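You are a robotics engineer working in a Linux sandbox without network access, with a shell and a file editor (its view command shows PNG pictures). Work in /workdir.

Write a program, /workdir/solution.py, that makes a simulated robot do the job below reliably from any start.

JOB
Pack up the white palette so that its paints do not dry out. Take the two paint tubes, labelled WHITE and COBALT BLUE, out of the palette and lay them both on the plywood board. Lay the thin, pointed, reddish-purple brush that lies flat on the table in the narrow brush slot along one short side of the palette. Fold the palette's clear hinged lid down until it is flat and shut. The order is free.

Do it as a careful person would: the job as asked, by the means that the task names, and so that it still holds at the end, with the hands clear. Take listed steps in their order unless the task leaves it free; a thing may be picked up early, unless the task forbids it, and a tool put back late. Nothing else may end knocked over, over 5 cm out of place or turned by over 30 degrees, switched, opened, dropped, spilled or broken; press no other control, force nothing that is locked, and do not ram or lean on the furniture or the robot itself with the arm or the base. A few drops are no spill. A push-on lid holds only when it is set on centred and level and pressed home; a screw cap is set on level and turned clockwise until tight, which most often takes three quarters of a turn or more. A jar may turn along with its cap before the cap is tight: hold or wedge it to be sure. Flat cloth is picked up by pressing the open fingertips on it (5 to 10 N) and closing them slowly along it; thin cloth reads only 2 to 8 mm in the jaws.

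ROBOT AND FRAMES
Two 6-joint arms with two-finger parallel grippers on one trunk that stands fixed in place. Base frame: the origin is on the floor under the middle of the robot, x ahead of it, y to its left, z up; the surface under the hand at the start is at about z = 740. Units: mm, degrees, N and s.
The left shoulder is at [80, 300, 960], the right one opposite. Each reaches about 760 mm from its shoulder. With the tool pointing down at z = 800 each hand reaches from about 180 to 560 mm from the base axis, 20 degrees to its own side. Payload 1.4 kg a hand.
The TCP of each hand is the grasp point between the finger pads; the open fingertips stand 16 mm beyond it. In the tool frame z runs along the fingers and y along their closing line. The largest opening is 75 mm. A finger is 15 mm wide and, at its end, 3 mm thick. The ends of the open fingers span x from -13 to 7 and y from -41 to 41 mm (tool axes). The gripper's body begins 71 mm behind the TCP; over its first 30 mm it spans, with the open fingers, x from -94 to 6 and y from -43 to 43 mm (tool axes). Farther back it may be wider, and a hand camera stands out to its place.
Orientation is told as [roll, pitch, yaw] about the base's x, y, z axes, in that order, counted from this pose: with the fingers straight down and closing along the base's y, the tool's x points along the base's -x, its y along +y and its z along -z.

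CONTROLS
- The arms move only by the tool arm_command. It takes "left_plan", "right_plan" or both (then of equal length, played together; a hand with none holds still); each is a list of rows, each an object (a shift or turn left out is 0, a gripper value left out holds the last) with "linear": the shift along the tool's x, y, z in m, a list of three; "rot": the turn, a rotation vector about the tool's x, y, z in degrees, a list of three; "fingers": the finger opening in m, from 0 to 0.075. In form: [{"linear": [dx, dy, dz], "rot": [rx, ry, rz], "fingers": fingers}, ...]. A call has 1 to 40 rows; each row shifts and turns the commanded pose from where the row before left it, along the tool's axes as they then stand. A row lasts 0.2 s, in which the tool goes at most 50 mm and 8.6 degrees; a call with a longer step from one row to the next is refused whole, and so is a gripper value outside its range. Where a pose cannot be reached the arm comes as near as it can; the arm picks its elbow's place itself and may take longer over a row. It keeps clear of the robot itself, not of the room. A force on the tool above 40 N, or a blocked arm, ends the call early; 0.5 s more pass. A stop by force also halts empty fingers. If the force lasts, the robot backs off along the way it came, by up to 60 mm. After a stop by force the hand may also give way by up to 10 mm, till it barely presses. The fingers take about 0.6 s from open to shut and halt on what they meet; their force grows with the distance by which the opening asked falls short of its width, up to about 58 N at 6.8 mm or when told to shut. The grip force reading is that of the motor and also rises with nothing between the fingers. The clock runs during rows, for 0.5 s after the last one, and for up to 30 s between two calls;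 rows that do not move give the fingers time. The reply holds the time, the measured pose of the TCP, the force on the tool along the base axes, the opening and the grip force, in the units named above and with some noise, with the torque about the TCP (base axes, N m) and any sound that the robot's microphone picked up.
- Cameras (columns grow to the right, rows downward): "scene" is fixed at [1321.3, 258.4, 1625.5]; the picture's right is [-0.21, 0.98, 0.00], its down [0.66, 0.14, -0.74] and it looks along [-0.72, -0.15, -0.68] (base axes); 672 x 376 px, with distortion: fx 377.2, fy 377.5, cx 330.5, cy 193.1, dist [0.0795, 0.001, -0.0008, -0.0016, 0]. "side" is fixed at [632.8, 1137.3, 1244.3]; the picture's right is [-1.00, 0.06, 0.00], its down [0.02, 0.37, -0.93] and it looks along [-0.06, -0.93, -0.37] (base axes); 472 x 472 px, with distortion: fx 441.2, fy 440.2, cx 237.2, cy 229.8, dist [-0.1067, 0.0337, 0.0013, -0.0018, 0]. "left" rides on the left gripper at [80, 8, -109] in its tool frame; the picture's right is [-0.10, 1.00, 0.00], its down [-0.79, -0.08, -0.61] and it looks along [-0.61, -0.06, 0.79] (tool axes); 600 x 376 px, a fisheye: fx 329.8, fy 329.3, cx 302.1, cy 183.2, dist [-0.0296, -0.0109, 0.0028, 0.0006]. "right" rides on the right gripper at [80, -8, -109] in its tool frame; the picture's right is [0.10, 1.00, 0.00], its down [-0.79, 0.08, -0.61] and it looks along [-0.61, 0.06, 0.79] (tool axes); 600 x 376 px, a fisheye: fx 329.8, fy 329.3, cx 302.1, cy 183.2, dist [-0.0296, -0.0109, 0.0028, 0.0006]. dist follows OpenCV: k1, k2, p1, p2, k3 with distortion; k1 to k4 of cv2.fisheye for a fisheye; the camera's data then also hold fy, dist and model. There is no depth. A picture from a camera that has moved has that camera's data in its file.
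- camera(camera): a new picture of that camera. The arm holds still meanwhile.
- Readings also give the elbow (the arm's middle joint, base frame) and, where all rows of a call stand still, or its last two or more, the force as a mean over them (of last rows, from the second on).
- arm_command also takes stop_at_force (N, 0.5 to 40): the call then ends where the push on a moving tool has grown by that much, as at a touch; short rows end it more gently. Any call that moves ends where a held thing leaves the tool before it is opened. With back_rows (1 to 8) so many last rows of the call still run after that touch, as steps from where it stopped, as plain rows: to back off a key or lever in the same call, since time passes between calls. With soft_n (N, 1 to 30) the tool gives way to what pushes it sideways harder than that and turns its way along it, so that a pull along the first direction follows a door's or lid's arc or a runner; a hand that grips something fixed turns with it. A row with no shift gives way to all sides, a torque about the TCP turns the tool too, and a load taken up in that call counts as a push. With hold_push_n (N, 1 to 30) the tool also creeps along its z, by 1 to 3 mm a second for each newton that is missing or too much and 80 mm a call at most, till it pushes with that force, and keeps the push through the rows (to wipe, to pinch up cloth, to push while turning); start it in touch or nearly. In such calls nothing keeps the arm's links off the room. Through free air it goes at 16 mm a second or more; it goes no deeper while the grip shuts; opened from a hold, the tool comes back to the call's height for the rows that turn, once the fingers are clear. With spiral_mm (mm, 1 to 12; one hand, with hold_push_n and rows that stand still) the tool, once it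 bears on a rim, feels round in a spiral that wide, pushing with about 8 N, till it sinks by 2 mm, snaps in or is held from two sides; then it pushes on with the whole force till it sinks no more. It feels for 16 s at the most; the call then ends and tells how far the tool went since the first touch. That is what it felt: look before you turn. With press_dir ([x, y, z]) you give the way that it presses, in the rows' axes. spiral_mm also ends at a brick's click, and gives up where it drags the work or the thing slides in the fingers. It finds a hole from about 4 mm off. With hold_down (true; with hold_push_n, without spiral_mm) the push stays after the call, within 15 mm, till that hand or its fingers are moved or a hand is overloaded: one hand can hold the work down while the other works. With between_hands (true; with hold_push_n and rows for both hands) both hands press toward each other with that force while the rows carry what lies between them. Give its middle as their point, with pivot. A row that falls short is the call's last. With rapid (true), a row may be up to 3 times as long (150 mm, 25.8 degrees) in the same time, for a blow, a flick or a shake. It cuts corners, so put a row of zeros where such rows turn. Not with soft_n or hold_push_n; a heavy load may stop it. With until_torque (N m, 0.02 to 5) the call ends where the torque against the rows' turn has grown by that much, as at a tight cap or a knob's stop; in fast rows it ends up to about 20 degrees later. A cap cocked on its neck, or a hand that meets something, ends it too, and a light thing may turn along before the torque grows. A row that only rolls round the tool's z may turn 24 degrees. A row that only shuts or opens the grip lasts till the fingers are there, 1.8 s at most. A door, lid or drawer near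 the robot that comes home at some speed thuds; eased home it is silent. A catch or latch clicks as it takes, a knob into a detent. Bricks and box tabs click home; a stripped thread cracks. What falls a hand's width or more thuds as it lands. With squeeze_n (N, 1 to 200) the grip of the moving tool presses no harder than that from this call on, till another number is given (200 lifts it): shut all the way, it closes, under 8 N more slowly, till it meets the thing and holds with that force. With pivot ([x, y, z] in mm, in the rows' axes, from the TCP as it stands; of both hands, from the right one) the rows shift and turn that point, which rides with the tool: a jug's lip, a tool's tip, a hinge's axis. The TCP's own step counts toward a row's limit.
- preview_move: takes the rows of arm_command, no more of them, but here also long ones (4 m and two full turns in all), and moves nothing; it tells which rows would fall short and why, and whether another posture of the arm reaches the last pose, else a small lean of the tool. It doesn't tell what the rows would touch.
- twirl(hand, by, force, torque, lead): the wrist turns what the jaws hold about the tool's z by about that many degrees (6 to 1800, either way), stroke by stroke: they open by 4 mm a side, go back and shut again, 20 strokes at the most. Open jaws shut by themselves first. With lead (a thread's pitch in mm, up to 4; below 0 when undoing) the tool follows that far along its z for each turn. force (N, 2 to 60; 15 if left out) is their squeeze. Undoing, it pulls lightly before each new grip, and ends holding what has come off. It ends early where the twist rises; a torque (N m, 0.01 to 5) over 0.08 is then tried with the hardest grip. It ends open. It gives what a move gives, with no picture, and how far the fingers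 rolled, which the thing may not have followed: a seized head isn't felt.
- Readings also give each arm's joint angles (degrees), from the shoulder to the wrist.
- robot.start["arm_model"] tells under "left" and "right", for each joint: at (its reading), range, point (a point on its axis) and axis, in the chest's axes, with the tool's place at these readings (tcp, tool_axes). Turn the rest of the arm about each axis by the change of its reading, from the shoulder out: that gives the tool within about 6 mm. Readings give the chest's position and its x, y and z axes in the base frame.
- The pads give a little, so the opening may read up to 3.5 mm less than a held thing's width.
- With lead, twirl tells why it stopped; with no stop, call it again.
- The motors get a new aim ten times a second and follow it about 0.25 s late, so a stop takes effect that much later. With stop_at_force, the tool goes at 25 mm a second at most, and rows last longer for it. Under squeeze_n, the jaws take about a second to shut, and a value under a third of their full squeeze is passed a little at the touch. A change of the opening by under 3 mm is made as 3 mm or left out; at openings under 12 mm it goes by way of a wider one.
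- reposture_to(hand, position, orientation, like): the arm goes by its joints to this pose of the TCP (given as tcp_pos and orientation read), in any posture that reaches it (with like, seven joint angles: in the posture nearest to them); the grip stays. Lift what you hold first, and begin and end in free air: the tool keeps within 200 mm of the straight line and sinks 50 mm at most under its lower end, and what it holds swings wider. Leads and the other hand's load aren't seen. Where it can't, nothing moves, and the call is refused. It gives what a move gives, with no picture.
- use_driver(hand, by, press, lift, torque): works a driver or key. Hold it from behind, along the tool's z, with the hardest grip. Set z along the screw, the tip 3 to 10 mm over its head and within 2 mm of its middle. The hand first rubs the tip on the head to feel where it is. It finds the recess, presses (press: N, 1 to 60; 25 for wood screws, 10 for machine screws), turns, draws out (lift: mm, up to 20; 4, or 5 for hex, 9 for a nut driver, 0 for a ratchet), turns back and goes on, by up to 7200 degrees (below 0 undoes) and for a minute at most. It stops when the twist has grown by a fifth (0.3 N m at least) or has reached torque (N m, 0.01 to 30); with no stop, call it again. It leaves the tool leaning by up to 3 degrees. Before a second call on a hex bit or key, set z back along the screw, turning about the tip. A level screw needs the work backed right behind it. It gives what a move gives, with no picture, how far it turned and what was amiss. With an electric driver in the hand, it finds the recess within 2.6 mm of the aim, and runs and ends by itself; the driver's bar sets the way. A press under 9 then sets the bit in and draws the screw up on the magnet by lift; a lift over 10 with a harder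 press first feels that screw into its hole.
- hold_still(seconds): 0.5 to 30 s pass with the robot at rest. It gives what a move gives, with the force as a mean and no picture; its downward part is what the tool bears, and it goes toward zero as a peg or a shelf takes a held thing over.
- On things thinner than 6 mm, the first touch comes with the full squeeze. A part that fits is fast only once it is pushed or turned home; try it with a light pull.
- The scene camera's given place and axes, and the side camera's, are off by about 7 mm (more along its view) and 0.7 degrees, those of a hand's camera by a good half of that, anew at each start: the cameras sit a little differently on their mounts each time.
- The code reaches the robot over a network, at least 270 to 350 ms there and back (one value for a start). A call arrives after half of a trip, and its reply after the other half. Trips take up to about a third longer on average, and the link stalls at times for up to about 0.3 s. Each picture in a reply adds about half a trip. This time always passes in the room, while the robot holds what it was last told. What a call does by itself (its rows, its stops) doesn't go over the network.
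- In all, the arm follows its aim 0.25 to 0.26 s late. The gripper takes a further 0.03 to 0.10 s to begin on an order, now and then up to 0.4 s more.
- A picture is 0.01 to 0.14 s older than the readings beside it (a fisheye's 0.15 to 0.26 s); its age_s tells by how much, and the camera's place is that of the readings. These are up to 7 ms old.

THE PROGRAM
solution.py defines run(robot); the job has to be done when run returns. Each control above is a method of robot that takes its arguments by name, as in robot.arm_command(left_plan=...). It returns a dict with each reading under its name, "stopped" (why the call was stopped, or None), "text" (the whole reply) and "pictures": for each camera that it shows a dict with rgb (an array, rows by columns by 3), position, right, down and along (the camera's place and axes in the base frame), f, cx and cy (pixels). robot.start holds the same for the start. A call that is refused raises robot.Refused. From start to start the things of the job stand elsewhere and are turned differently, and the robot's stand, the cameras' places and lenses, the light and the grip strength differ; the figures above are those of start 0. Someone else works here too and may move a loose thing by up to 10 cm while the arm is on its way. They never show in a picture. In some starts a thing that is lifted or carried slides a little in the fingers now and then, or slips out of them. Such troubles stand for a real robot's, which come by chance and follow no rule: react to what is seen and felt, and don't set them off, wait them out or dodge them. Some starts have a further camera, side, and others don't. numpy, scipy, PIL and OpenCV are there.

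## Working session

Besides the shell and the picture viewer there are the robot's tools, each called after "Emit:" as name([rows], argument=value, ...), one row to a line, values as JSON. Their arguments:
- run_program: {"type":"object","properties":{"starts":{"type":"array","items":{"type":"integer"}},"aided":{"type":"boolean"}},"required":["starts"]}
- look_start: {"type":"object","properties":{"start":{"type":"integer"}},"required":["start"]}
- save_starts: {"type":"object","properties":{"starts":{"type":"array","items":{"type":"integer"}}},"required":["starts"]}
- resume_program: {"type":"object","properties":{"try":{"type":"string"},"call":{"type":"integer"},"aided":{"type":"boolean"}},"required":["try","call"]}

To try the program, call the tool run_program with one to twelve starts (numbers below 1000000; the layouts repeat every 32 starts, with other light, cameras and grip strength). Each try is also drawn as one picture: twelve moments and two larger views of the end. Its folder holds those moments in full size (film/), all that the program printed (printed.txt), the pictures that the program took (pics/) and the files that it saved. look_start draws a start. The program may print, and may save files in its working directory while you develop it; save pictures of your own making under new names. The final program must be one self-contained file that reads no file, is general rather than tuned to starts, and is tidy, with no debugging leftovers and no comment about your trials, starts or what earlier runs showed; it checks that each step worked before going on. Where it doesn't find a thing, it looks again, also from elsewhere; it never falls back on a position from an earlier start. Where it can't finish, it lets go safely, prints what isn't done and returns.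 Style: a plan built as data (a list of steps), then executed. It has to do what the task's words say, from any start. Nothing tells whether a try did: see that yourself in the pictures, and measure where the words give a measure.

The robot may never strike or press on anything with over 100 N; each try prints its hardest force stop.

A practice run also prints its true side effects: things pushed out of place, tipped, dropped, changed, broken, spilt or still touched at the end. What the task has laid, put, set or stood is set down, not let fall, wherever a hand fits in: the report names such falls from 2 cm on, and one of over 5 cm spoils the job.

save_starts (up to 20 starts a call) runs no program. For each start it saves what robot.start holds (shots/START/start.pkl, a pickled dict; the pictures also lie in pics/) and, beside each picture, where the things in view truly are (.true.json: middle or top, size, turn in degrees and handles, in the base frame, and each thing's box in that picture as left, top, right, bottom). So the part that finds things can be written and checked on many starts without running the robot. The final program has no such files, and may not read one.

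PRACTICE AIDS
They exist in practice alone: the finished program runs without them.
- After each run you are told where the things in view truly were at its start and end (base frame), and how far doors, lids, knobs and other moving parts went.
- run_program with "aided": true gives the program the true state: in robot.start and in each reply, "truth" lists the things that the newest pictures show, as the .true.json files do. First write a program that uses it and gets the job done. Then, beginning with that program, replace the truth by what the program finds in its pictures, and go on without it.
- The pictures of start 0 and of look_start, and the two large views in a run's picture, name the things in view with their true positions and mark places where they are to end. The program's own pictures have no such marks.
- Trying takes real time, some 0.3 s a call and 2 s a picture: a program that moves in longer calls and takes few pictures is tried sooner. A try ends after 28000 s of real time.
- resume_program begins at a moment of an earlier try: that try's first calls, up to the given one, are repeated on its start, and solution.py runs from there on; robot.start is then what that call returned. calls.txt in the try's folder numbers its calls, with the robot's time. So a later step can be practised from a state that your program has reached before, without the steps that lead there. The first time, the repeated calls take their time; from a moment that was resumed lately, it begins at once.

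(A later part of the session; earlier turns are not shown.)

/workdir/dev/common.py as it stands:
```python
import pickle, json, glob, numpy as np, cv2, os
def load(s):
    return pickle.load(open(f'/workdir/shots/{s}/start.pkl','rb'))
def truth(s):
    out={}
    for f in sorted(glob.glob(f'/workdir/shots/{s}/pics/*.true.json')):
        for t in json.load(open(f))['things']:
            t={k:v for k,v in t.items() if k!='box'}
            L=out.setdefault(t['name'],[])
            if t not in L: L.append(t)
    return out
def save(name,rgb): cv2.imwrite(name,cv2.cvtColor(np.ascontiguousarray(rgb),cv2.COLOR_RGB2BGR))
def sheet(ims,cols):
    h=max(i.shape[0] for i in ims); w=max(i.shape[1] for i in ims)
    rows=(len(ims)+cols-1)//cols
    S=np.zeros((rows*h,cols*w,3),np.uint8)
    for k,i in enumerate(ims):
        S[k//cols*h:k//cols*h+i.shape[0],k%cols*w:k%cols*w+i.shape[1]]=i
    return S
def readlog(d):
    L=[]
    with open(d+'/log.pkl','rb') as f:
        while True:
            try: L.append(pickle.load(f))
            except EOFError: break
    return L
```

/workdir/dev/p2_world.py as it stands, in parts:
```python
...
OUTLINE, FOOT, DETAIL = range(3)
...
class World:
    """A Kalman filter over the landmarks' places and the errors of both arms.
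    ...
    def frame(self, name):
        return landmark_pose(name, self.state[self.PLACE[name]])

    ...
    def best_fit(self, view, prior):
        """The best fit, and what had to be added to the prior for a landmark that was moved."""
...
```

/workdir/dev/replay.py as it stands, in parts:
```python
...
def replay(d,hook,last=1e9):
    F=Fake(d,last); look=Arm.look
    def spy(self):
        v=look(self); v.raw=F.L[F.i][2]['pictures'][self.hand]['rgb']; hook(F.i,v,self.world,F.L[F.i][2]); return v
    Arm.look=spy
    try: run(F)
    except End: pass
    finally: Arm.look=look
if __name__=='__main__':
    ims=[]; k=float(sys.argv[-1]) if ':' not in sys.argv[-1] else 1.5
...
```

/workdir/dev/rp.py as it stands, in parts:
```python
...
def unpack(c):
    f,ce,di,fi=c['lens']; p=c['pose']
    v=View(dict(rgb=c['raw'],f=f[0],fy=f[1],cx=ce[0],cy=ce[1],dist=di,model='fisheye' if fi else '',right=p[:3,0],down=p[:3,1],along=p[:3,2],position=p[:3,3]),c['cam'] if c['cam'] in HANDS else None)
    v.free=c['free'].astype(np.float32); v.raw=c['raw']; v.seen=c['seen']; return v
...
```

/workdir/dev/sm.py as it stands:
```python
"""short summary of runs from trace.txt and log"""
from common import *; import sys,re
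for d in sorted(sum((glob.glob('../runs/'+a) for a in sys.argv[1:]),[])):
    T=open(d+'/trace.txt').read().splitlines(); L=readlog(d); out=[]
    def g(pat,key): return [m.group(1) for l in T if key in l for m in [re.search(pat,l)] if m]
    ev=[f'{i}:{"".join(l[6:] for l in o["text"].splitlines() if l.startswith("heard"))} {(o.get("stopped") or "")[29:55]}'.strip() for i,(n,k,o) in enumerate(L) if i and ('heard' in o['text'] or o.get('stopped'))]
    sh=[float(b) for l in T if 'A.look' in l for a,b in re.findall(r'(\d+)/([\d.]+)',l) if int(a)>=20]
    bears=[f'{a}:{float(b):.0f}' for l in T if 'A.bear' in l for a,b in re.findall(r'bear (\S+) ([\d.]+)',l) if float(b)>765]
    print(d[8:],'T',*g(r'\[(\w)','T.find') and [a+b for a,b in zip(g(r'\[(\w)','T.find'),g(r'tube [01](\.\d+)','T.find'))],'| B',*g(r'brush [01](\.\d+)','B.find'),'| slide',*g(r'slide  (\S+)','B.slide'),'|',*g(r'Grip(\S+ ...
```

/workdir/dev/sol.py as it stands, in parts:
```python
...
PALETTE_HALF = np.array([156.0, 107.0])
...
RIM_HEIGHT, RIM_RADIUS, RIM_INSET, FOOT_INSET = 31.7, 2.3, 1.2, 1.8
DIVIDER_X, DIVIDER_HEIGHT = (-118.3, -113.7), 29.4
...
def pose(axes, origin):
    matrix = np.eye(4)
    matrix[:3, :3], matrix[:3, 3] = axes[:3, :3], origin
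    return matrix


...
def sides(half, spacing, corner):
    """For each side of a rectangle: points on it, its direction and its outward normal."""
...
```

Emit:
run_program(starts=[103,112,115,116,124,109,108,121], aided=true)

```text
start 103: the program ran to its end; ended at 234 s after 105 calls; force stops 0; side effects: none; picture: runs/011_start103/film.png
truly, at the start (base frame, mm): round brush middle [624.0, 101.0, 744.0], turned 3.0 degrees; palette brush slot top [413.0, -81.0, 745.0], turned 90.0 degrees; paint tube middle [538.0, -94.0, 753.0], turned -110.0 degrees; plywood drawing board middle [594.0, 403.0, 743.0], turned 22.0 degrees; paint tube middle [541.0, -49.0, 754.0], turned -107.0 degrees; palette lid middle [549.0, -262.0, 853.0], turned to 109.0 degrees (shut 0.0, open 109.0); tube cap middle [486.0, -75.0, 761.0], turned -110.0 degrees; tube cap middle [488.0, -33.0, 762.0], turned -107.0 degrees; palette middle [549.0, -81.0, 756.0], turned 90.0 degrees
truly, at the end (base frame, mm): round brush middle [412.0, -78.0, 749.0], turned -90.0 degrees; palette brush slot top [413.0, -81.0, 745.0], turned 90.0 degrees; paint tube middle [570.0, 377.0, 754.0], turned -78.0 degrees; plywood drawing board middle [594.0, 403.0, 743.0], turned 22.0 degrees; paint tube middle [568.0, 458.0, 754.0], turned -72.0 degrees; palette lid middle [548.0, -78.0, 784.0], turned to -0.0 degrees (shut 0.0, open 109.0); palette middle [548.0, -81.0, 756.0], turned 90.0 degrees; tube cap middle [517.0, 366.0, 762.0], turned -78.0 degrees; tube cap middle [515.0, 441.0, 762.0], turned -72.0 degrees; upper paint drawer middle [885.0, -90.0, 835.0], slid to 0.0 (shut 0.0, open 155.0); test board middle [905.0, -87.0, 890.0], turned -175.0 degrees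; lower paint drawer middle [885.0, -90.0, 769.0], slid to 0.0 (shut 0.0, open 155.0)
truly, parts that move: palette lid turns from 0 (shut) to 109 (open) degrees: 109 at the start, -0 to 109 on the way, -0 at the end; upper paint drawer slides from 0 (shut) to 155 (open) mm: 0 at the start, 0 to 0 on the way, 0 at the end; lower paint drawer slides from 0 (shut) to 155 (open) mm: 0 at the start, 0 to 0 on the way, 0 at the end
Done.

start 112: the program ran to its end; ended at 191 s after 98 calls; force stops 0; side effects: none; picture: runs/011_start112/film.png
truly, at the start (base frame, mm): round brush middle [501.0, 153.0, 744.0], turned 5.0 degrees; palette brush slot top [313.0, -81.0, 745.0], turned 90.0 degrees; paint tube middle [438.0, -94.0, 753.0], turned -110.0 degrees; plywood drawing board middle [478.0, 342.0, 743.0], turned 94.0 degrees; paint tube middle [441.0, -49.0, 754.0], turned -107.0 degrees; palette lid middle [449.0, -262.0, 853.0], turned to 109.0 degrees (shut 0.0, open 109.0); tube cap middle [386.0, -75.0, 761.0], turned -110.0 degrees; palette middle [449.0, -81.0, 756.0], turned 90.0 degrees; tube cap middle [388.0, -33.0, 762.0], turned -107.0 degrees; upper paint drawer middle [785.0, -90.0, 835.0], slid to 0.0 (shut 0.0, open 155.0); lower paint drawer middle [785.0, -90.0, 769.0], slid to 0.0 (shut 0.0, open 155.0); test board middle [805.0, -87.0, 890.0], turned -175.0 degrees
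truly, at the end (base frame, mm): round brush middle [314.0, -78.0, 749.0], turned -90.0 degrees; palette brush slot top [313.0, -81.0, 745.0], turned 90.0 degrees; paint tube middle [435.0, 325.0, 754.0], turned -86.0 degrees; plywood drawing board middle [478.0, 342.0, 743.0], turned 94.0 degrees; paint tube middle [443.0, 398.0, 754.0], turned -76.0 degrees; palette lid middle [449.0, -262.0, 853.0], turned to 109.0 degrees (shut 0.0, open 109.0); palette middle [449.0, -81.0, 756.0], turned 90.0 degrees; tube cap middle [381.0, 320.0, 762.0], turned -86.0 degrees
truly, parts that move: palette lid turns from 0 (shut) to 109 (open) degrees: 109 at the start, 109 to 109 on the way, 109 at the end; upper paint drawer slides from 0 (shut) to 155 (open) mm: 0 at the start, 0 to 0 on the way, 0 at the end; lower paint drawer slides from 0 (shut) to 155 (open) mm: 0 at the start, 0 to 0 on the way, 0 at the end
lid folded down: the palette is not where it was expected
lid folded down: the palette is not where it was expected
lid folded down: the palette is not where it was expected
Not done: lid folded down; lid latched

start 115: the program ran to its end; ended at 224 s after 102 calls; force stops 0; side effects: none; picture: runs/011_start115/film.png
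truly, at the start (base frame, mm): round brush middle [499.0, 123.0, 744.0], turned -24.0 degrees; palette brush slot top [413.0, -81.0, 745.0], turned 90.0 degrees; paint tube middle [538.0, -94.0, 753.0], turned -110.0 degrees; plywood drawing board middle [580.0, 330.0, 743.0], turned -90.0 degrees; paint tube middle [541.0, -49.0, 754.0], turned -107.0 degrees; palette lid middle [549.0, -262.0, 853.0], turned to 109.0 degrees (shut 0.0, open 109.0); tube cap middle [488.0, -33.0, 762.0], turned -107.0 degrees; tube cap middle [486.0, -75.0, 761.0], turned -110.0 degrees; palette middle [549.0, -81.0, 756.0], turned 90.0 degrees
truly, at the end (base frame, mm): round brush middle [414.0, -79.0, 749.0], turned -90.0 degrees; palette brush slot top [414.0, -83.0, 745.0], turned 90.0 degrees; paint tube middle [535.0, 315.0, 754.0], turned -88.0 degrees; plywood drawing board middle [580.0, 330.0, 743.0], turned -90.0 degrees; paint tube middle [550.0, 390.0, 754.0], turned -81.0 degrees; palette lid middle [550.0, -81.0, 784.0], turned to -0.0 degrees (shut 0.0, open 109.0); palette middle [550.0, -84.0, 756.0], turned 90.0 degrees; tube cap middle [480.0, 313.0, 762.0], turned -88.0 degrees; tube cap middle [496.0, 381.0, 762.0], turned -81.0 degrees; upper paint drawer middle [885.0, -90.0, 835.0], slid to 0.0 (shut 0.0, open 155.0); test board middle [905.0, -87.0, 890.0], turned -175.0 degrees; lower paint drawer middle [885.0, -90.0, 769.0], slid to 0.0 (shut 0.0, open 155.0)
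truly, parts that move: palette lid turns from 0 (shut) to 109 (open) degrees: 109 at the start, -0 to 109 on the way, -0 at the end; upper paint drawer slides from 0 (shut) to 155 (open) mm: 0 at the start, 0 to 0 on the way, 0 at the end; lower paint drawer slides from 0 (shut) to 155 (open) mm: 0 at the start, 0 to 0 on the way, 0 at the end
lid folded down: the palette is not where it was expected
Done.

start 116: the program ran to its end; ended at 230 s after 107 calls; force stops 0; side effects: none; picture: runs/011_start116/film.png
truly, at the start (base frame, mm): round brush middle [530.0, 138.0, 744.0], turned 166.0 degrees; palette brush slot top [313.0, -81.0, 745.0], turned 90.0 degrees; paint tube middle [438.0, -94.0, 753.0], turned -110.0 degrees; plywood drawing board middle [480.0, 330.0, 743.0], turned -90.0 degrees; paint tube middle [441.0, -49.0, 754.0], turned -107.0 degrees; palette lid middle [449.0, -262.0, 853.0], turned to 109.0 degrees (shut 0.0, open 109.0); tube cap middle [386.0, -75.0, 761.0], turned -110.0 degrees; palette middle [449.0, -81.0, 756.0], turned 90.0 degrees; tube cap middle [388.0, -33.0, 762.0], turned -107.0 degrees; upper paint drawer middle [785.0, -90.0, 835.0], slid to 0.0 (shut 0.0, open 155.0); lower paint drawer middle [785.0, -90.0, 769.0], slid to 0.0 (shut 0.0, open 155.0); test board middle [805.0, -87.0, 890.0], turned -175.0 degrees
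truly, at the end (base frame, mm): round brush middle [313.0, -80.0, 749.0], turned 90.0 degrees; palette brush slot top [313.0, -81.0, 745.0], turned 90.0 degrees; paint tube middle [454.0, 314.0, 754.0], turned -87.0 degrees; plywood drawing board middle [480.0, 330.0, 743.0], turned -90.0 degrees; paint tube middle [450.0, 389.0, 754.0], turned -78.0 degrees; palette lid middle [449.0, -78.0, 784.0], turned to -0.0 degrees (shut 0.0, open 109.0); palette middle [449.0, -81.0, 756.0], turned 90.0 degrees; tube cap middle [399.0, 312.0, 762.0], turned -87.0 degrees; tube cap middle [397.0, 377.0, 762.0], turned -78.0 degrees; upper paint drawer middle [785.0, -90.0, 835.0], slid to 0.0 (shut 0.0, open 155.0); test board middle [805.0, -87.0, 890.0], turned -175.0 degrees; lower paint drawer middle [785.0, -90.0, 769.0], slid to 0.0 (shut 0.0, open 155.0)
truly, parts that move: palette lid turns from 0 (shut) to 109 (open) degrees: 109 at the start, -0 to 109 on the way, -0 at the end; upper paint drawer slides from 0 (shut) to 155 (open) mm: 0 at the start, 0 to 0 on the way, 0 at the end; lower paint drawer slides from 0 (shut) to 155 (open) mm: 0 at the start, 0 to 0 on the way, 0 at the end
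Done.

start 124: the program ran to its end; ended at 271 s after 136 calls; force stops 0; side effects: none; picture: runs/011_start124/film.png
truly, at the start (base frame, mm): round brush middle [375.0, 72.0, 744.0], turned 142.0 degrees; palette brush slot top [364.0, -81.0, 747.0], turned 89.0 degrees; paint tube middle [474.0, -105.0, 755.0], turned -103.0 degrees; plywood drawing board middle [487.0, 425.0, 743.0], turned -9.0 degrees; paint tube middle [481.0, -52.0, 757.0], turned -118.0 degrees; palette lid middle [498.0, -265.0, 851.0], turned to 109.0 degrees (shut 0.0, open 109.0); tube cap middle [420.0, -93.0, 762.0], turned -103.0 degrees; palette middle [499.0, -83.0, 758.0], turned 89.0 degrees; tube cap middle [433.0, -26.0, 765.0], turned -118.0 degrees
truly, at the end (base frame, mm): round brush middle [363.0, -84.0, 749.0], turned 91.0 degrees; palette brush slot top [362.0, -84.0, 745.0], turned 90.0 degrees; paint tube middle [454.0, 414.0, 754.0], turned -73.0 degrees; plywood drawing board middle [487.0, 425.0, 743.0], turned -9.0 degrees; paint tube middle [448.0, 489.0, 754.0], turned -63.0 degrees; palette lid middle [498.0, -264.0, 853.0], turned to 109.0 degrees (shut 0.0, open 109.0); palette middle [498.0, -84.0, 756.0], turned 90.0 degrees
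truly, parts that move: palette lid turns from 0 (shut) to 109 (open) degrees: 109 at the start, 109 to 109 on the way, 109 at the end; upper paint drawer slides from 0 (shut) to 155 (open) mm: 0 at the start, 0 to 0 on the way, 0 at the end; lower paint drawer slides from 0 (shut) to 155 (open) mm: 0 at the start, 0 to 0 on the way, 0 at the end
one tube on the board: the palette is not where it was expected
brush in its slot: the left arm stopped: stopped in row 7 (left hand): the held thing left the tool; the commanded pose is now the measured one
lid folded down: the palette is not where it was expected
lid folded down: the palette is not where it was expected
lid folded down: the palette is not where it was expected
Not done: lid folded down; lid latched

start 109: the program ran to its end; ended at 201 s after 103 calls; force stops 0; side effects: none; picture: runs/011_start109/film.png
truly, at the start (base frame, mm): round brush middle [383.0, 90.0, 744.0], turned 141.0 degrees; palette brush slot top [363.0, -81.0, 745.0], turned 90.0 degrees; paint tube middle [478.0, -96.0, 753.0], turned -106.0 degrees; plywood drawing board middle [463.0, 336.0, 743.0], turned -92.0 degrees; paint tube middle [488.0, -51.0, 754.0], turned -112.0 degrees; palette lid middle [499.0, -262.0, 853.0], turned to 109.0 degrees (shut 0.0, open 109.0); tube cap middle [426.0, -81.0, 761.0], turned -106.0 degrees; palette middle [499.0, -81.0, 756.0], turned 90.0 degrees; tube cap middle [437.0, -30.0, 762.0], turned -112.0 degrees
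truly, at the end (base frame, mm): round brush middle [361.0, -81.0, 749.0], turned 90.0 degrees; palette brush slot top [363.0, -81.0, 745.0], turned 90.0 degrees; paint tube middle [434.0, 323.0, 754.0], turned -86.0 degrees; plywood drawing board middle [463.0, 336.0, 743.0], turned -92.0 degrees; paint tube middle [432.0, 395.0, 754.0], turned -76.0 degrees; palette lid middle [498.0, -262.0, 853.0], turned to 109.0 degrees (shut 0.0, open 109.0); palette middle [499.0, -81.0, 756.0], turned 90.0 degrees; tube cap middle [379.0, 319.0, 762.0], turned -86.0 degrees
truly, parts that move: palette lid turns from 0 (shut) to 109 (open) degrees: 109 at the start, 109 to 109 on the way, 109 at the end; upper paint drawer slides from 0 (shut) to 155 (open) mm: 0 at the start, 0 to 0 on the way, 0 at the end; lower paint drawer slides from 0 (shut) to 155 (open) mm: 0 at the start, 0 to 0 on the way, 0 at the end
lid folded down: the palette is not where it was expected
lid folded down: the palette is not where it was expected
lid folded down: the palette is not where it was expected
Not done: lid folded down; lid latched

start 108: the program ran to its end; ended at 253 s after 124 calls; force stops 0; side effects: none; picture: runs/011_start108/film.png
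truly, at the start (base frame, mm): round brush middle [334.0, 113.0, 744.0], turned -178.0 degrees; palette brush slot top [313.0, -31.0, 745.0], turned 90.0 degrees; paint tube middle [438.0, -44.0, 753.0], turned -110.0 degrees; plywood drawing board middle [446.0, 433.0, 743.0], turned 116.0 degrees; paint tube middle [441.0, 1.0, 754.0], turned -107.0 degrees; palette lid middle [449.0, -212.0, 853.0], turned to 109.0 degrees (shut 0.0, open 109.0); tube cap middle [388.0, 17.0, 762.0], turned -107.0 degrees; tube cap middle [386.0, -25.0, 761.0], turned -110.0 degrees; palette middle [449.0, -31.0, 756.0], turned 90.0 degrees
truly, at the end (base frame, mm): round brush middle [313.0, -31.0, 749.0], turned 90.0 degrees; palette brush slot top [314.0, -33.0, 745.0], turned 90.0 degrees; paint tube middle [428.0, 408.0, 754.0], turned -73.0 degrees; plywood drawing board middle [446.0, 433.0, 743.0], turned 116.0 degrees; paint tube middle [417.0, 486.0, 754.0], turned -64.0 degrees; palette lid middle [450.0, -31.0, 784.0], turned to -0.0 degrees (shut 0.0, open 109.0); palette middle [450.0, -34.0, 756.0], turned 90.0 degrees; tube cap middle [376.0, 392.0, 762.0], turned -73.0 degrees; tube cap middle [368.0, 462.0, 762.0], turned -64.0 degrees; upper paint drawer middle [785.0, -40.0, 835.0], slid to 0.0 (shut 0.0, open 155.0); test board middle [805.0, -37.0, 890.0], turned -175.0 degrees; lower paint drawer middle [785.0, -40.0, 769.0], slid to 0.0 (shut 0.0, open 155.0)
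truly, parts that move: palette lid turns from 0 (shut) to 109 (open) degrees: 109 at the start, -0 to 109 on the way, -0 at the end; upper paint drawer slides from 0 (shut) to 155 (open) mm: 0 at the start, 0 to 0 on the way, 0 at the end; lower paint drawer slides from 0 (shut) to 155 (open) mm: 0 at the start, 0 to 0 on the way, 0 at the end
lid folded down: the palette is not where it was expected
lid folded down: the palette is not where it was expected
Done.

start 121: the program ran to its end; ended at 190 s after 97 calls; force stops 0; side effects: none; picture: runs/011_start121/film.png
truly, at the start (base frame, mm): round brush middle [491.0, 116.0, 744.0], turned 22.0 degrees; palette brush slot top [363.0, -31.0, 745.0], turned 90.0 degrees; paint tube middle [488.0, -44.0, 753.0], turned -110.0 degrees; plywood drawing board middle [508.0, 427.0, 743.0], turned 175.0 degrees; paint tube middle [491.0, 1.0, 754.0], turned -107.0 degrees; palette lid middle [499.0, -212.0, 853.0], turned to 109.0 degrees (shut 0.0, open 109.0); tube cap middle [438.0, 17.0, 762.0], turned -107.0 degrees; tube cap middle [436.0, -25.0, 761.0], turned -110.0 degrees; palette middle [499.0, -31.0, 756.0], turned 90.0 degrees
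truly, at the end (base frame, mm): round brush middle [362.0, -29.0, 749.0], turned -90.0 degrees; palette brush slot top [363.0, -31.0, 745.0], turned 90.0 degrees; paint tube middle [496.0, 414.0, 754.0], turned -74.0 degrees; plywood drawing board middle [508.0, 427.0, 743.0], turned 175.0 degrees; paint tube middle [486.0, 489.0, 754.0], turned -66.0 degrees; palette lid middle [499.0, -212.0, 853.0], turned to 109.0 degrees (shut 0.0, open 109.0); palette middle [499.0, -31.0, 756.0], turned 90.0 degrees; tube cap middle [443.0, 399.0, 762.0], turned -74.0 degrees
truly, parts that move: palette lid turns from 0 (shut) to 109 (open) degrees: 109 at the start, 109 to 109 on the way, 109 at the end; upper paint drawer slides from 0 (shut) to 155 (open) mm: 0 at the start, 0 to 0 on the way, 0 at the end; lower paint drawer slides from 0 (shut) to 155 (open) mm: 0 at the start, 0 to 0 on the way, 0 at the end
lid folded down: the palette is not where it was expected
lid folded down: the palette is not where it was expected
lid folded down: the palette is not where it was expected
Not done: lid folded down; lid latched
```

```bash
cd /workdir/dev; python sm.py '011*'; for r in 103 112 115 116 124 109 108 121; do echo -n "$r "; grep "A.look" ../runs/011_start$r/trace.txt | awk '{printf "%s:%s ",$1,$4}' | sed 's/[0-9]*:0\/0.00 //g'; echo; done
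```

```text
011_start103 T w.00 b.00 w.90 b.00 | B .00 .97 .95 .93 | slide 2.5 | (14,-12,30,0) (14,-24,34,0) (-15,3,30,0) | fit 0.03 | tips T | 4:792 8:791 11:788 14:784 17:780 3:784 | ['103: click']
011_start108 T w.00 b.99 w.00 w.99 | B .78 .82 .86 | slide 0.5 | (14,-16,14,0) (14,-21,14,0) (0,2,14,0) | fit 0.42 | tips T | 4:795 8:794 11:792 14:788 3:788 | ['122: click']
011_start109 T b.00 b.91 w.98 b.00 | B .40 .96 .86 .90 | slide 0.5 | (14,-22,18,0) (14,-17,22,0) (0,-39,14,0) | fit 0.31 | tips T | | []
011_start112 T w.00 b.98 w.00 w.96 | B .73 .91 .86 .92 | slide -1.5 | (14,-16,14,0) (14,-21,18,0) (0,5,14,0) | fit 0.27 | tips T | | []
011_start115 T b.00 b.99 w.00 w.97 | B .99 .88 .95 | slide -0.5 | (14,-16,26,0) (14,-21,30,0) (0,-24,14,0) | fit 0.44 | tips T | 4:797 8:794 11:793 14:786 3:788 | ['100: click']
011_start116 T w.00 b.98 w.00 b.00 | B .99 .84 .80 .80 | slide 2.0 | (14,-16,14,0) (14,-21,18,0) (0,-14,14,0) | fit 0.66 | tips T | 4:795 8:794 11:790 14:787 3:788 | ['105: click']
011_start121 T b.00 b.99 w.00 w.99 | B .83 .85 .88 .81 | slide 1.0 | (14,-16,14,0) (14,-21,18,0) (0,21,14,0) | fit 0.15 | tips T | | []
011_start124 T b.00 b.86 w.99 w.94 | B .40 .84 .88 .95 .78 .83 | slide 0.0 | (14,-28,18,0) (14,-13,26,0) (0,-38,14,0) (0,-35,14,0) (0,-35,14,0) | fit 0.33 | tips T | | ['71:  the held thing left the t']
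103 6:18/0.94 10:87/0.97 12:80/0.96 32:79/0.95 34:88/0.97 49:10/1.00 51:44/1.00 53:68/0.97 56:35/0.91 66:48/0.88 76:73/0.93 78:76/0.97 81:50/0.50 83:63/0.92 
112 4:11/1.00 6:35/0.97 10:79/0.92 12:67/0.87 28:2/1.00 30:80/0.94 32:75/0.89 42:18/1.00 50:27/0.96 52:72/0.99 54:63/0.98 57:27/0.96 67:43/0.91 75:80/0.88 77:96/0.86 80:54/0.93 82:62/0.44 87:56/0.96 89:62/0.42 94:55/0.98 96:62/0.44 
115 4:23/0.96 6:35/0.91 10:84/0.92 12:75/0.93 28:8/1.00 30:78/0.97 32:82/0.89 40:27/0.96 47:29/0.90 49:45/0.93 52:59/0.98 62:43/0.70 69:76/0.87 71:74/0.96 74:54/0.44 79:54/0.87 81:62/1.00 
116 4:16/0.88 6:36/1.00 10:84/0.88 12:68/0.93 33:4/1.00 35:84/0.93 37:77/0.95 47:19/0.89 55:27/0.93 57:74/0.99 59:42/0.95 62:38/0.95 71:44/0.91 79:83/0.88 81:97/0.89 84:53/0.94 86:63/0.97 
124 6:14/1.00 10:85/0.33 14:84/0.94 16:82/0.74 35:81/0.91 37:80/0.91 58:68/0.90 60:15/0.93 63:9/0.89 77:1/1.00 80:11/1.00 99:7/1.00 111:45/0.89 119:80/0.90 121:96/0.89 124:54/0.46 129:55/0.44 134:55/0.42 
109 4:18/1.00 6:33/0.97 10:85/0.92 12:79/0.96 31:7/0.86 33:83/0.94 35:77/0.92 47:27/0.96 55:31/1.00 57:72/0.93 59:45/0.91 62:21/0.90 71:44/0.82 80:73/0.88 82:69/0.94 85:55/0.98 87:62/0.42 92:54/0.96 94:62/0.44 99:55/0.98 101:62/0.45 
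108 6:18/0.89 10:80/0.99 12:68/0.88 35:80/0.94 37:74/0.92 56:8/0.88 58:72/0.94 61:40/0.95 73:43/0.86 86:80/0.96 88:98/0.88 91:55/0.42 96:54/0.46 101:54/0.96 103:61/0.97 
121 6:21/0.90 10:81/0.98 12:67/0.96 30:80/0.95 32:75/0.96 53:8/1.00 55:70/0.94 57:74/0.97 60:55/0.95 72:42/0.88 80:79/0.94 82:75/1.00 85:52/0.44 90:55/0.15 95:55/0.27 
```

```bash
cd /workdir/dev; python replay.py 011_start112:82 011_start124:10,124 011_start121:90 1.5
```

```text
011_start112 82 [(62, 0.44), (102, 0.27)] [448.3, -79.4, 0.0, 0.1, 477.8, 342.1, 93.6]
011_start124 10 [(85, 0.33), (16, 0.94)] [497.6, -81.5, -0.4, 0.8, 486.0, 427.2, 170.7]
one tube on the board: the palette is not where it was expected
brush in its slot: the left arm stopped: stopped in row 7 (left hand): the held thing left the tool; the commanded pose is now the measured one
011_start124 124 [(54, 0.46), (51, 1.0)] [495.8, -78.0, 0.1, 0.0, 485.5, 430.0, 170.6]
lid folded down: the palette is not where it was expected
011_start121 90 [(55, 0.15), (67, 0.61)] [461.2, -26.9, 0.7, 0.2, 506.5, 432.4, 175.3]
```

View /workdir/dev/sc.png

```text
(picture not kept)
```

```bash
cd /workdir/dev; python - <<'E'
from rp import *
L=readlog('../runs/011_start124')
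for i in range(3,17):
    n,k,o=L[i]
    if n=='camera':
        p=o['pictures'][k['camera']]; print(i,k,np.round(p['position'],1),np.round(p['along'],3),p.get('age_s'),o.get('time'))
    else: print(i,list(k),len(k.get('left_plan',[])),o['time'],o['left_tcp_pos'],o['left_joint angles'])
E
cat > cache2.py <<'E'
"""cache every registration problem: out.pkl globs"""
from replay import *; import sys,io,contextlib
out=[]; bf=World.best_fit; cur={}
def spy(self,view,prior):
    cur.update(pose=view.pose.copy(),prior=prior.copy(),places=self.state[:8].copy()); r=bf(self,view,prior); cur['change']=r[0].change; return r
World.best_fit=spy
for d in sorted(sum((glob.glob('../runs/'+a) for a in sys.argv[2:]),[])):
    def hook(i,v,W,o): out.append(dict(cur,run=d[8:],i=i,cam=v.hand,raw=np.array(v.raw),free=v.free.astype(bool),lens=(v.focal,v.centre,v.dist,v.fisheye),seen=v.seen,fitted=v.pose.copy(),P=W.frame('palette'),B=W.frame('board'),truth=o.get('truth')))
    with contextlib.redirect_stdout(io.StringIO()):
        try: replay(d,hook)
        except AssertionError: pass
pickle.dump(out,open(sys.argv[1],'wb')); print(len(out))
E
time python cache2.py c2.pkl '010*' '011*'; python - <<'E'
from rp import *
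C=pickle.load(open('c2.pkl','rb')); last=None
for c in C:
    if c['run']!=last: print('\n'+c['run'][4:],end=' '); last=c['run']
    print(f"{c['cam'][0]}{np.linalg.norm(c['change'][:3]):.1f}",end=' ')
E
```

```text
3 ['left_plan'] 8 3.8 [381.3, 436.0, 874.8] [-23.0, 24.3, 0.0, 98.5, 51.2, 89.8, -0.3]
4 {'camera': 'left'} [294.  408.7 974.7] [ 0.659  0.209 -0.722] 0.168 None
5 ['left_plan'] 6 6.5 [380.6, 370.2, 870.9] [-13.2, 18.8, 0.0, 107.0, 46.3, 88.8, 1.9]
6 {'camera': 'left'} [287.  356.3 967.7] [ 0.707  0.109 -0.699] 0.183 None
7 ['right_plan'] 0 9.3 [380.5, 370.2, 870.9] [-13.2, 18.8, 0.0, 107.1, 46.3, 88.8, 1.9]
8 ['right_plan'] 0 13.7 [380.4, 370.0, 870.9] [-13.2, 18.8, 0.0, 107.1, 46.3, 88.8, 1.9]
9 ['left_plan'] 19 18.4 [442.8, -57.5, 886.2] [42.5, 68.3, 0.0, 18.8, 79.1, 93.1, 18.4]
10 {'camera': 'left'} [351.5  -5.3 971.8] [ 0.684 -0.385 -0.619] 0.17 None
11 {'camera': 'scene'} [1153.2   96.9 1700.1] [-0.676  0.017 -0.736] 0.098 None
12 {'camera': 'side'} [1659.8  459.  1499.3] [-0.88  -0.207 -0.428] 0.075 None
13 ['left_plan'] 4 22.2 [445.7, -58.1, 889.6] [42.3, 69.3, 0.0, 16.0, 80.2, 93.1, 18.5]
14 {'camera': 'left'} [353.7  -5.7 974.4] [ 0.693 -0.388 -0.607] 0.169 None
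15 ['left_plan'] 9 25.9 [462.0, -49.4, 860.4] [40.8, 54.5, 0.0, 52.3, 52.4, 93.3, 14.8]
16 {'camera': 'left'} [363.   11.5 931.4] [ 0.729 -0.44  -0.525] 0.177 None
234

start0 l6.0 l0.4 l0.9 l0.5 l0.4 l0.2 l0.4 l0.3 l0.3 l0.3 l0.2 l0.3 l0.7 l0.5 l0.7 r3.2 r0.4 
start10 l2.2 l0.9 l0.9 l0.5 l0.5 l0.4 l0.4 l0.3 l0.3 l0.3 l0.0 l0.3 l0.7 l0.3 l0.5 r5.6 r0.7 
start22 l5.2 l0.5 l0.7 l0.3 l0.5 l0.4 l0.4 l0.2 l0.2 l0.2 l0.5 l1.6 l0.5 l0.4 l0.6 l0.3 l0.4 l0.5 r3.8 r0.3 
start26 l2.7 l0.4 l0.7 l0.4 l0.5 l0.3 l0.4 l0.3 l0.3 l0.2 l0.3 l0.5 l0.6 l0.3 l0.3 l0.3 l0.2 l0.4 r4.5 r0.6 
start103 l2.1 l0.5 l0.8 l0.5 l0.5 l0.3 l0.4 l0.4 l0.3 l0.3 l0.3 l0.3 l0.1 l0.5 l0.5 l0.5 r4.5 r0.8 
start108 l7.2 l0.6 l0.4 l0.2 l0.3 l0.2 l0.3 l0.2 l0.2 l0.2 l0.2 l0.2 l0.2 l0.2 l0.3 r2.0 r0.6 r0.5 r0.4 
start109 l4.0 l0.4 l1.1 l0.5 l0.6 l0.5 l0.6 l0.3 l0.3 l0.3 l0.5 l0.5 l0.5 l0.4 l0.3 l0.5 r1.0 r0.9 r0.3 r1.0 r0.1 r0.9 
start112 l0.5 l0.5 l1.0 l0.5 l0.6 l0.3 l0.5 l0.4 l0.3 l0.2 l0.2 l0.3 l0.3 l0.4 l0.4 l0.5 r1.9 r0.4 r0.2 r0.4 r0.1 r0.5 
start115 l3.1 l0.4 l1.4 l0.6 l0.4 l0.4 l0.6 l0.5 l0.3 l0.3 l0.4 l0.5 l0.6 l0.4 l0.7 r2.5 r1.2 r0.3 
start116 l1.7 l0.4 l0.8 l0.4 l0.6 l0.4 l0.6 l0.4 l0.2 l0.2 l0.4 l0.2 l0.1 l0.7 l0.5 l0.6 r2.5 r0.4 
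start121 l2.3 l0.3 l0.6 l0.4 l0.3 l0.3 l0.4 l0.3 l0.2 l0.1 l0.3 l0.4 l0.3 l0.2 l0.2 l0.4 r5.0 r0.3 r0.2 
start124 l3.5 l0.6 l0.9 l1.0 l0.9 l0.5 l0.4 l0.5 l0.5 l0.3 l0.2 l0.4 l0.5 l0.5 l0.3 l0.3 l0.2 l0.2 l0.4 l0.3 l0.3 r3.9 r0.3 r0.2 
real	1m10.746s
user	1m8.934s
sys	0m1.661s
```

```bash
cd /workdir/dev; cat > t18.py <<'E'
from rp import *; import sys,time
C=pickle.load(open('c2.pkl','rb')); W=World(load(0))
def edges_variant(mode):
    def palette_edges(eye):
        for points, along, normal in sides(PALETTE_HALF, 7, 16):
            rim = points - RIM_INSET * normal + [0, 0, RIM_HEIGHT]
            across = np.cross(along, eye - rim[0]); across /= np.linalg.norm(across)
            shows = (eye - points[0]) @ normal > 0.1 * eye[2]
            yield rim + RIM_RADIUS * across, along, across, DETAIL if shows else OUTLINE
            yield rim - RIM_RADIUS * across, along, -across, DETAIL
            if shows and (mode=='all' or (mode=='nohinge' and normal[1]>-0.5) or (mode=='left' and normal[1]>0.5)):
                yield points - FOOT_INSET * normal, along, normal, FOOT
        for x, sign in zip(DIVIDER_X, (-1, 1)):
            yield np.linspace([x, -84, DIVIDER_HEIGHT], [x, 84, DIVIDER_HEIGHT], 25), [0, 1, 0], [sign, 0, 0], DETAIL
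    return palette_edges
first=[c for k,c in enumerate(C) if c['cam']=='right' and C[k-1]['cam']=='left']
if __name__=='__main__':
  for mode in ('all','nohinge','none'):
    sol.palette_edges=edges_variant(mode); out=[]
    for c in first:
        v=unpack(c); W.state[:8]=c['places']; f,m=W.best_fit(v,c['prior']); out.append(f"{f.seen['palette'][1]:.2f}/{f.seen['board'][1]:.2f}/{f.score:.0f}")
    print(mode,*out)
E
python t18.py
```

```text
all 0.98/0.94/239 0.50/0.61/171 0.98/0.84/333 0.94/0.98/314 0.50/0.17/94 0.47/0.71/193 0.45/0.88/192 0.98/0.95/351 0.44/0.68/188 0.94/0.94/357 0.48/0.69/167 0.46/0.96/162
nohinge 0.92/0.89/290 0.98/0.89/293 0.98/0.84/325 1.00/0.99/313 0.51/0.02/48 0.95/0.89/307 0.96/0.96/313 0.94/0.94/350 0.93/0.87/335 0.92/0.92/350 0.46/0.49/125 0.85/0.98/268
none 0.98/0.96/275 0.66/0.07/91 0.91/0.82/303 0.91/0.95/291 0.82/0.02/17 0.95/0.89/288 0.95/0.93/286 0.98/0.95/327 0.96/0.89/310 0.94/0.94/335 0.72/0.55/153 0.96/0.71/248
```

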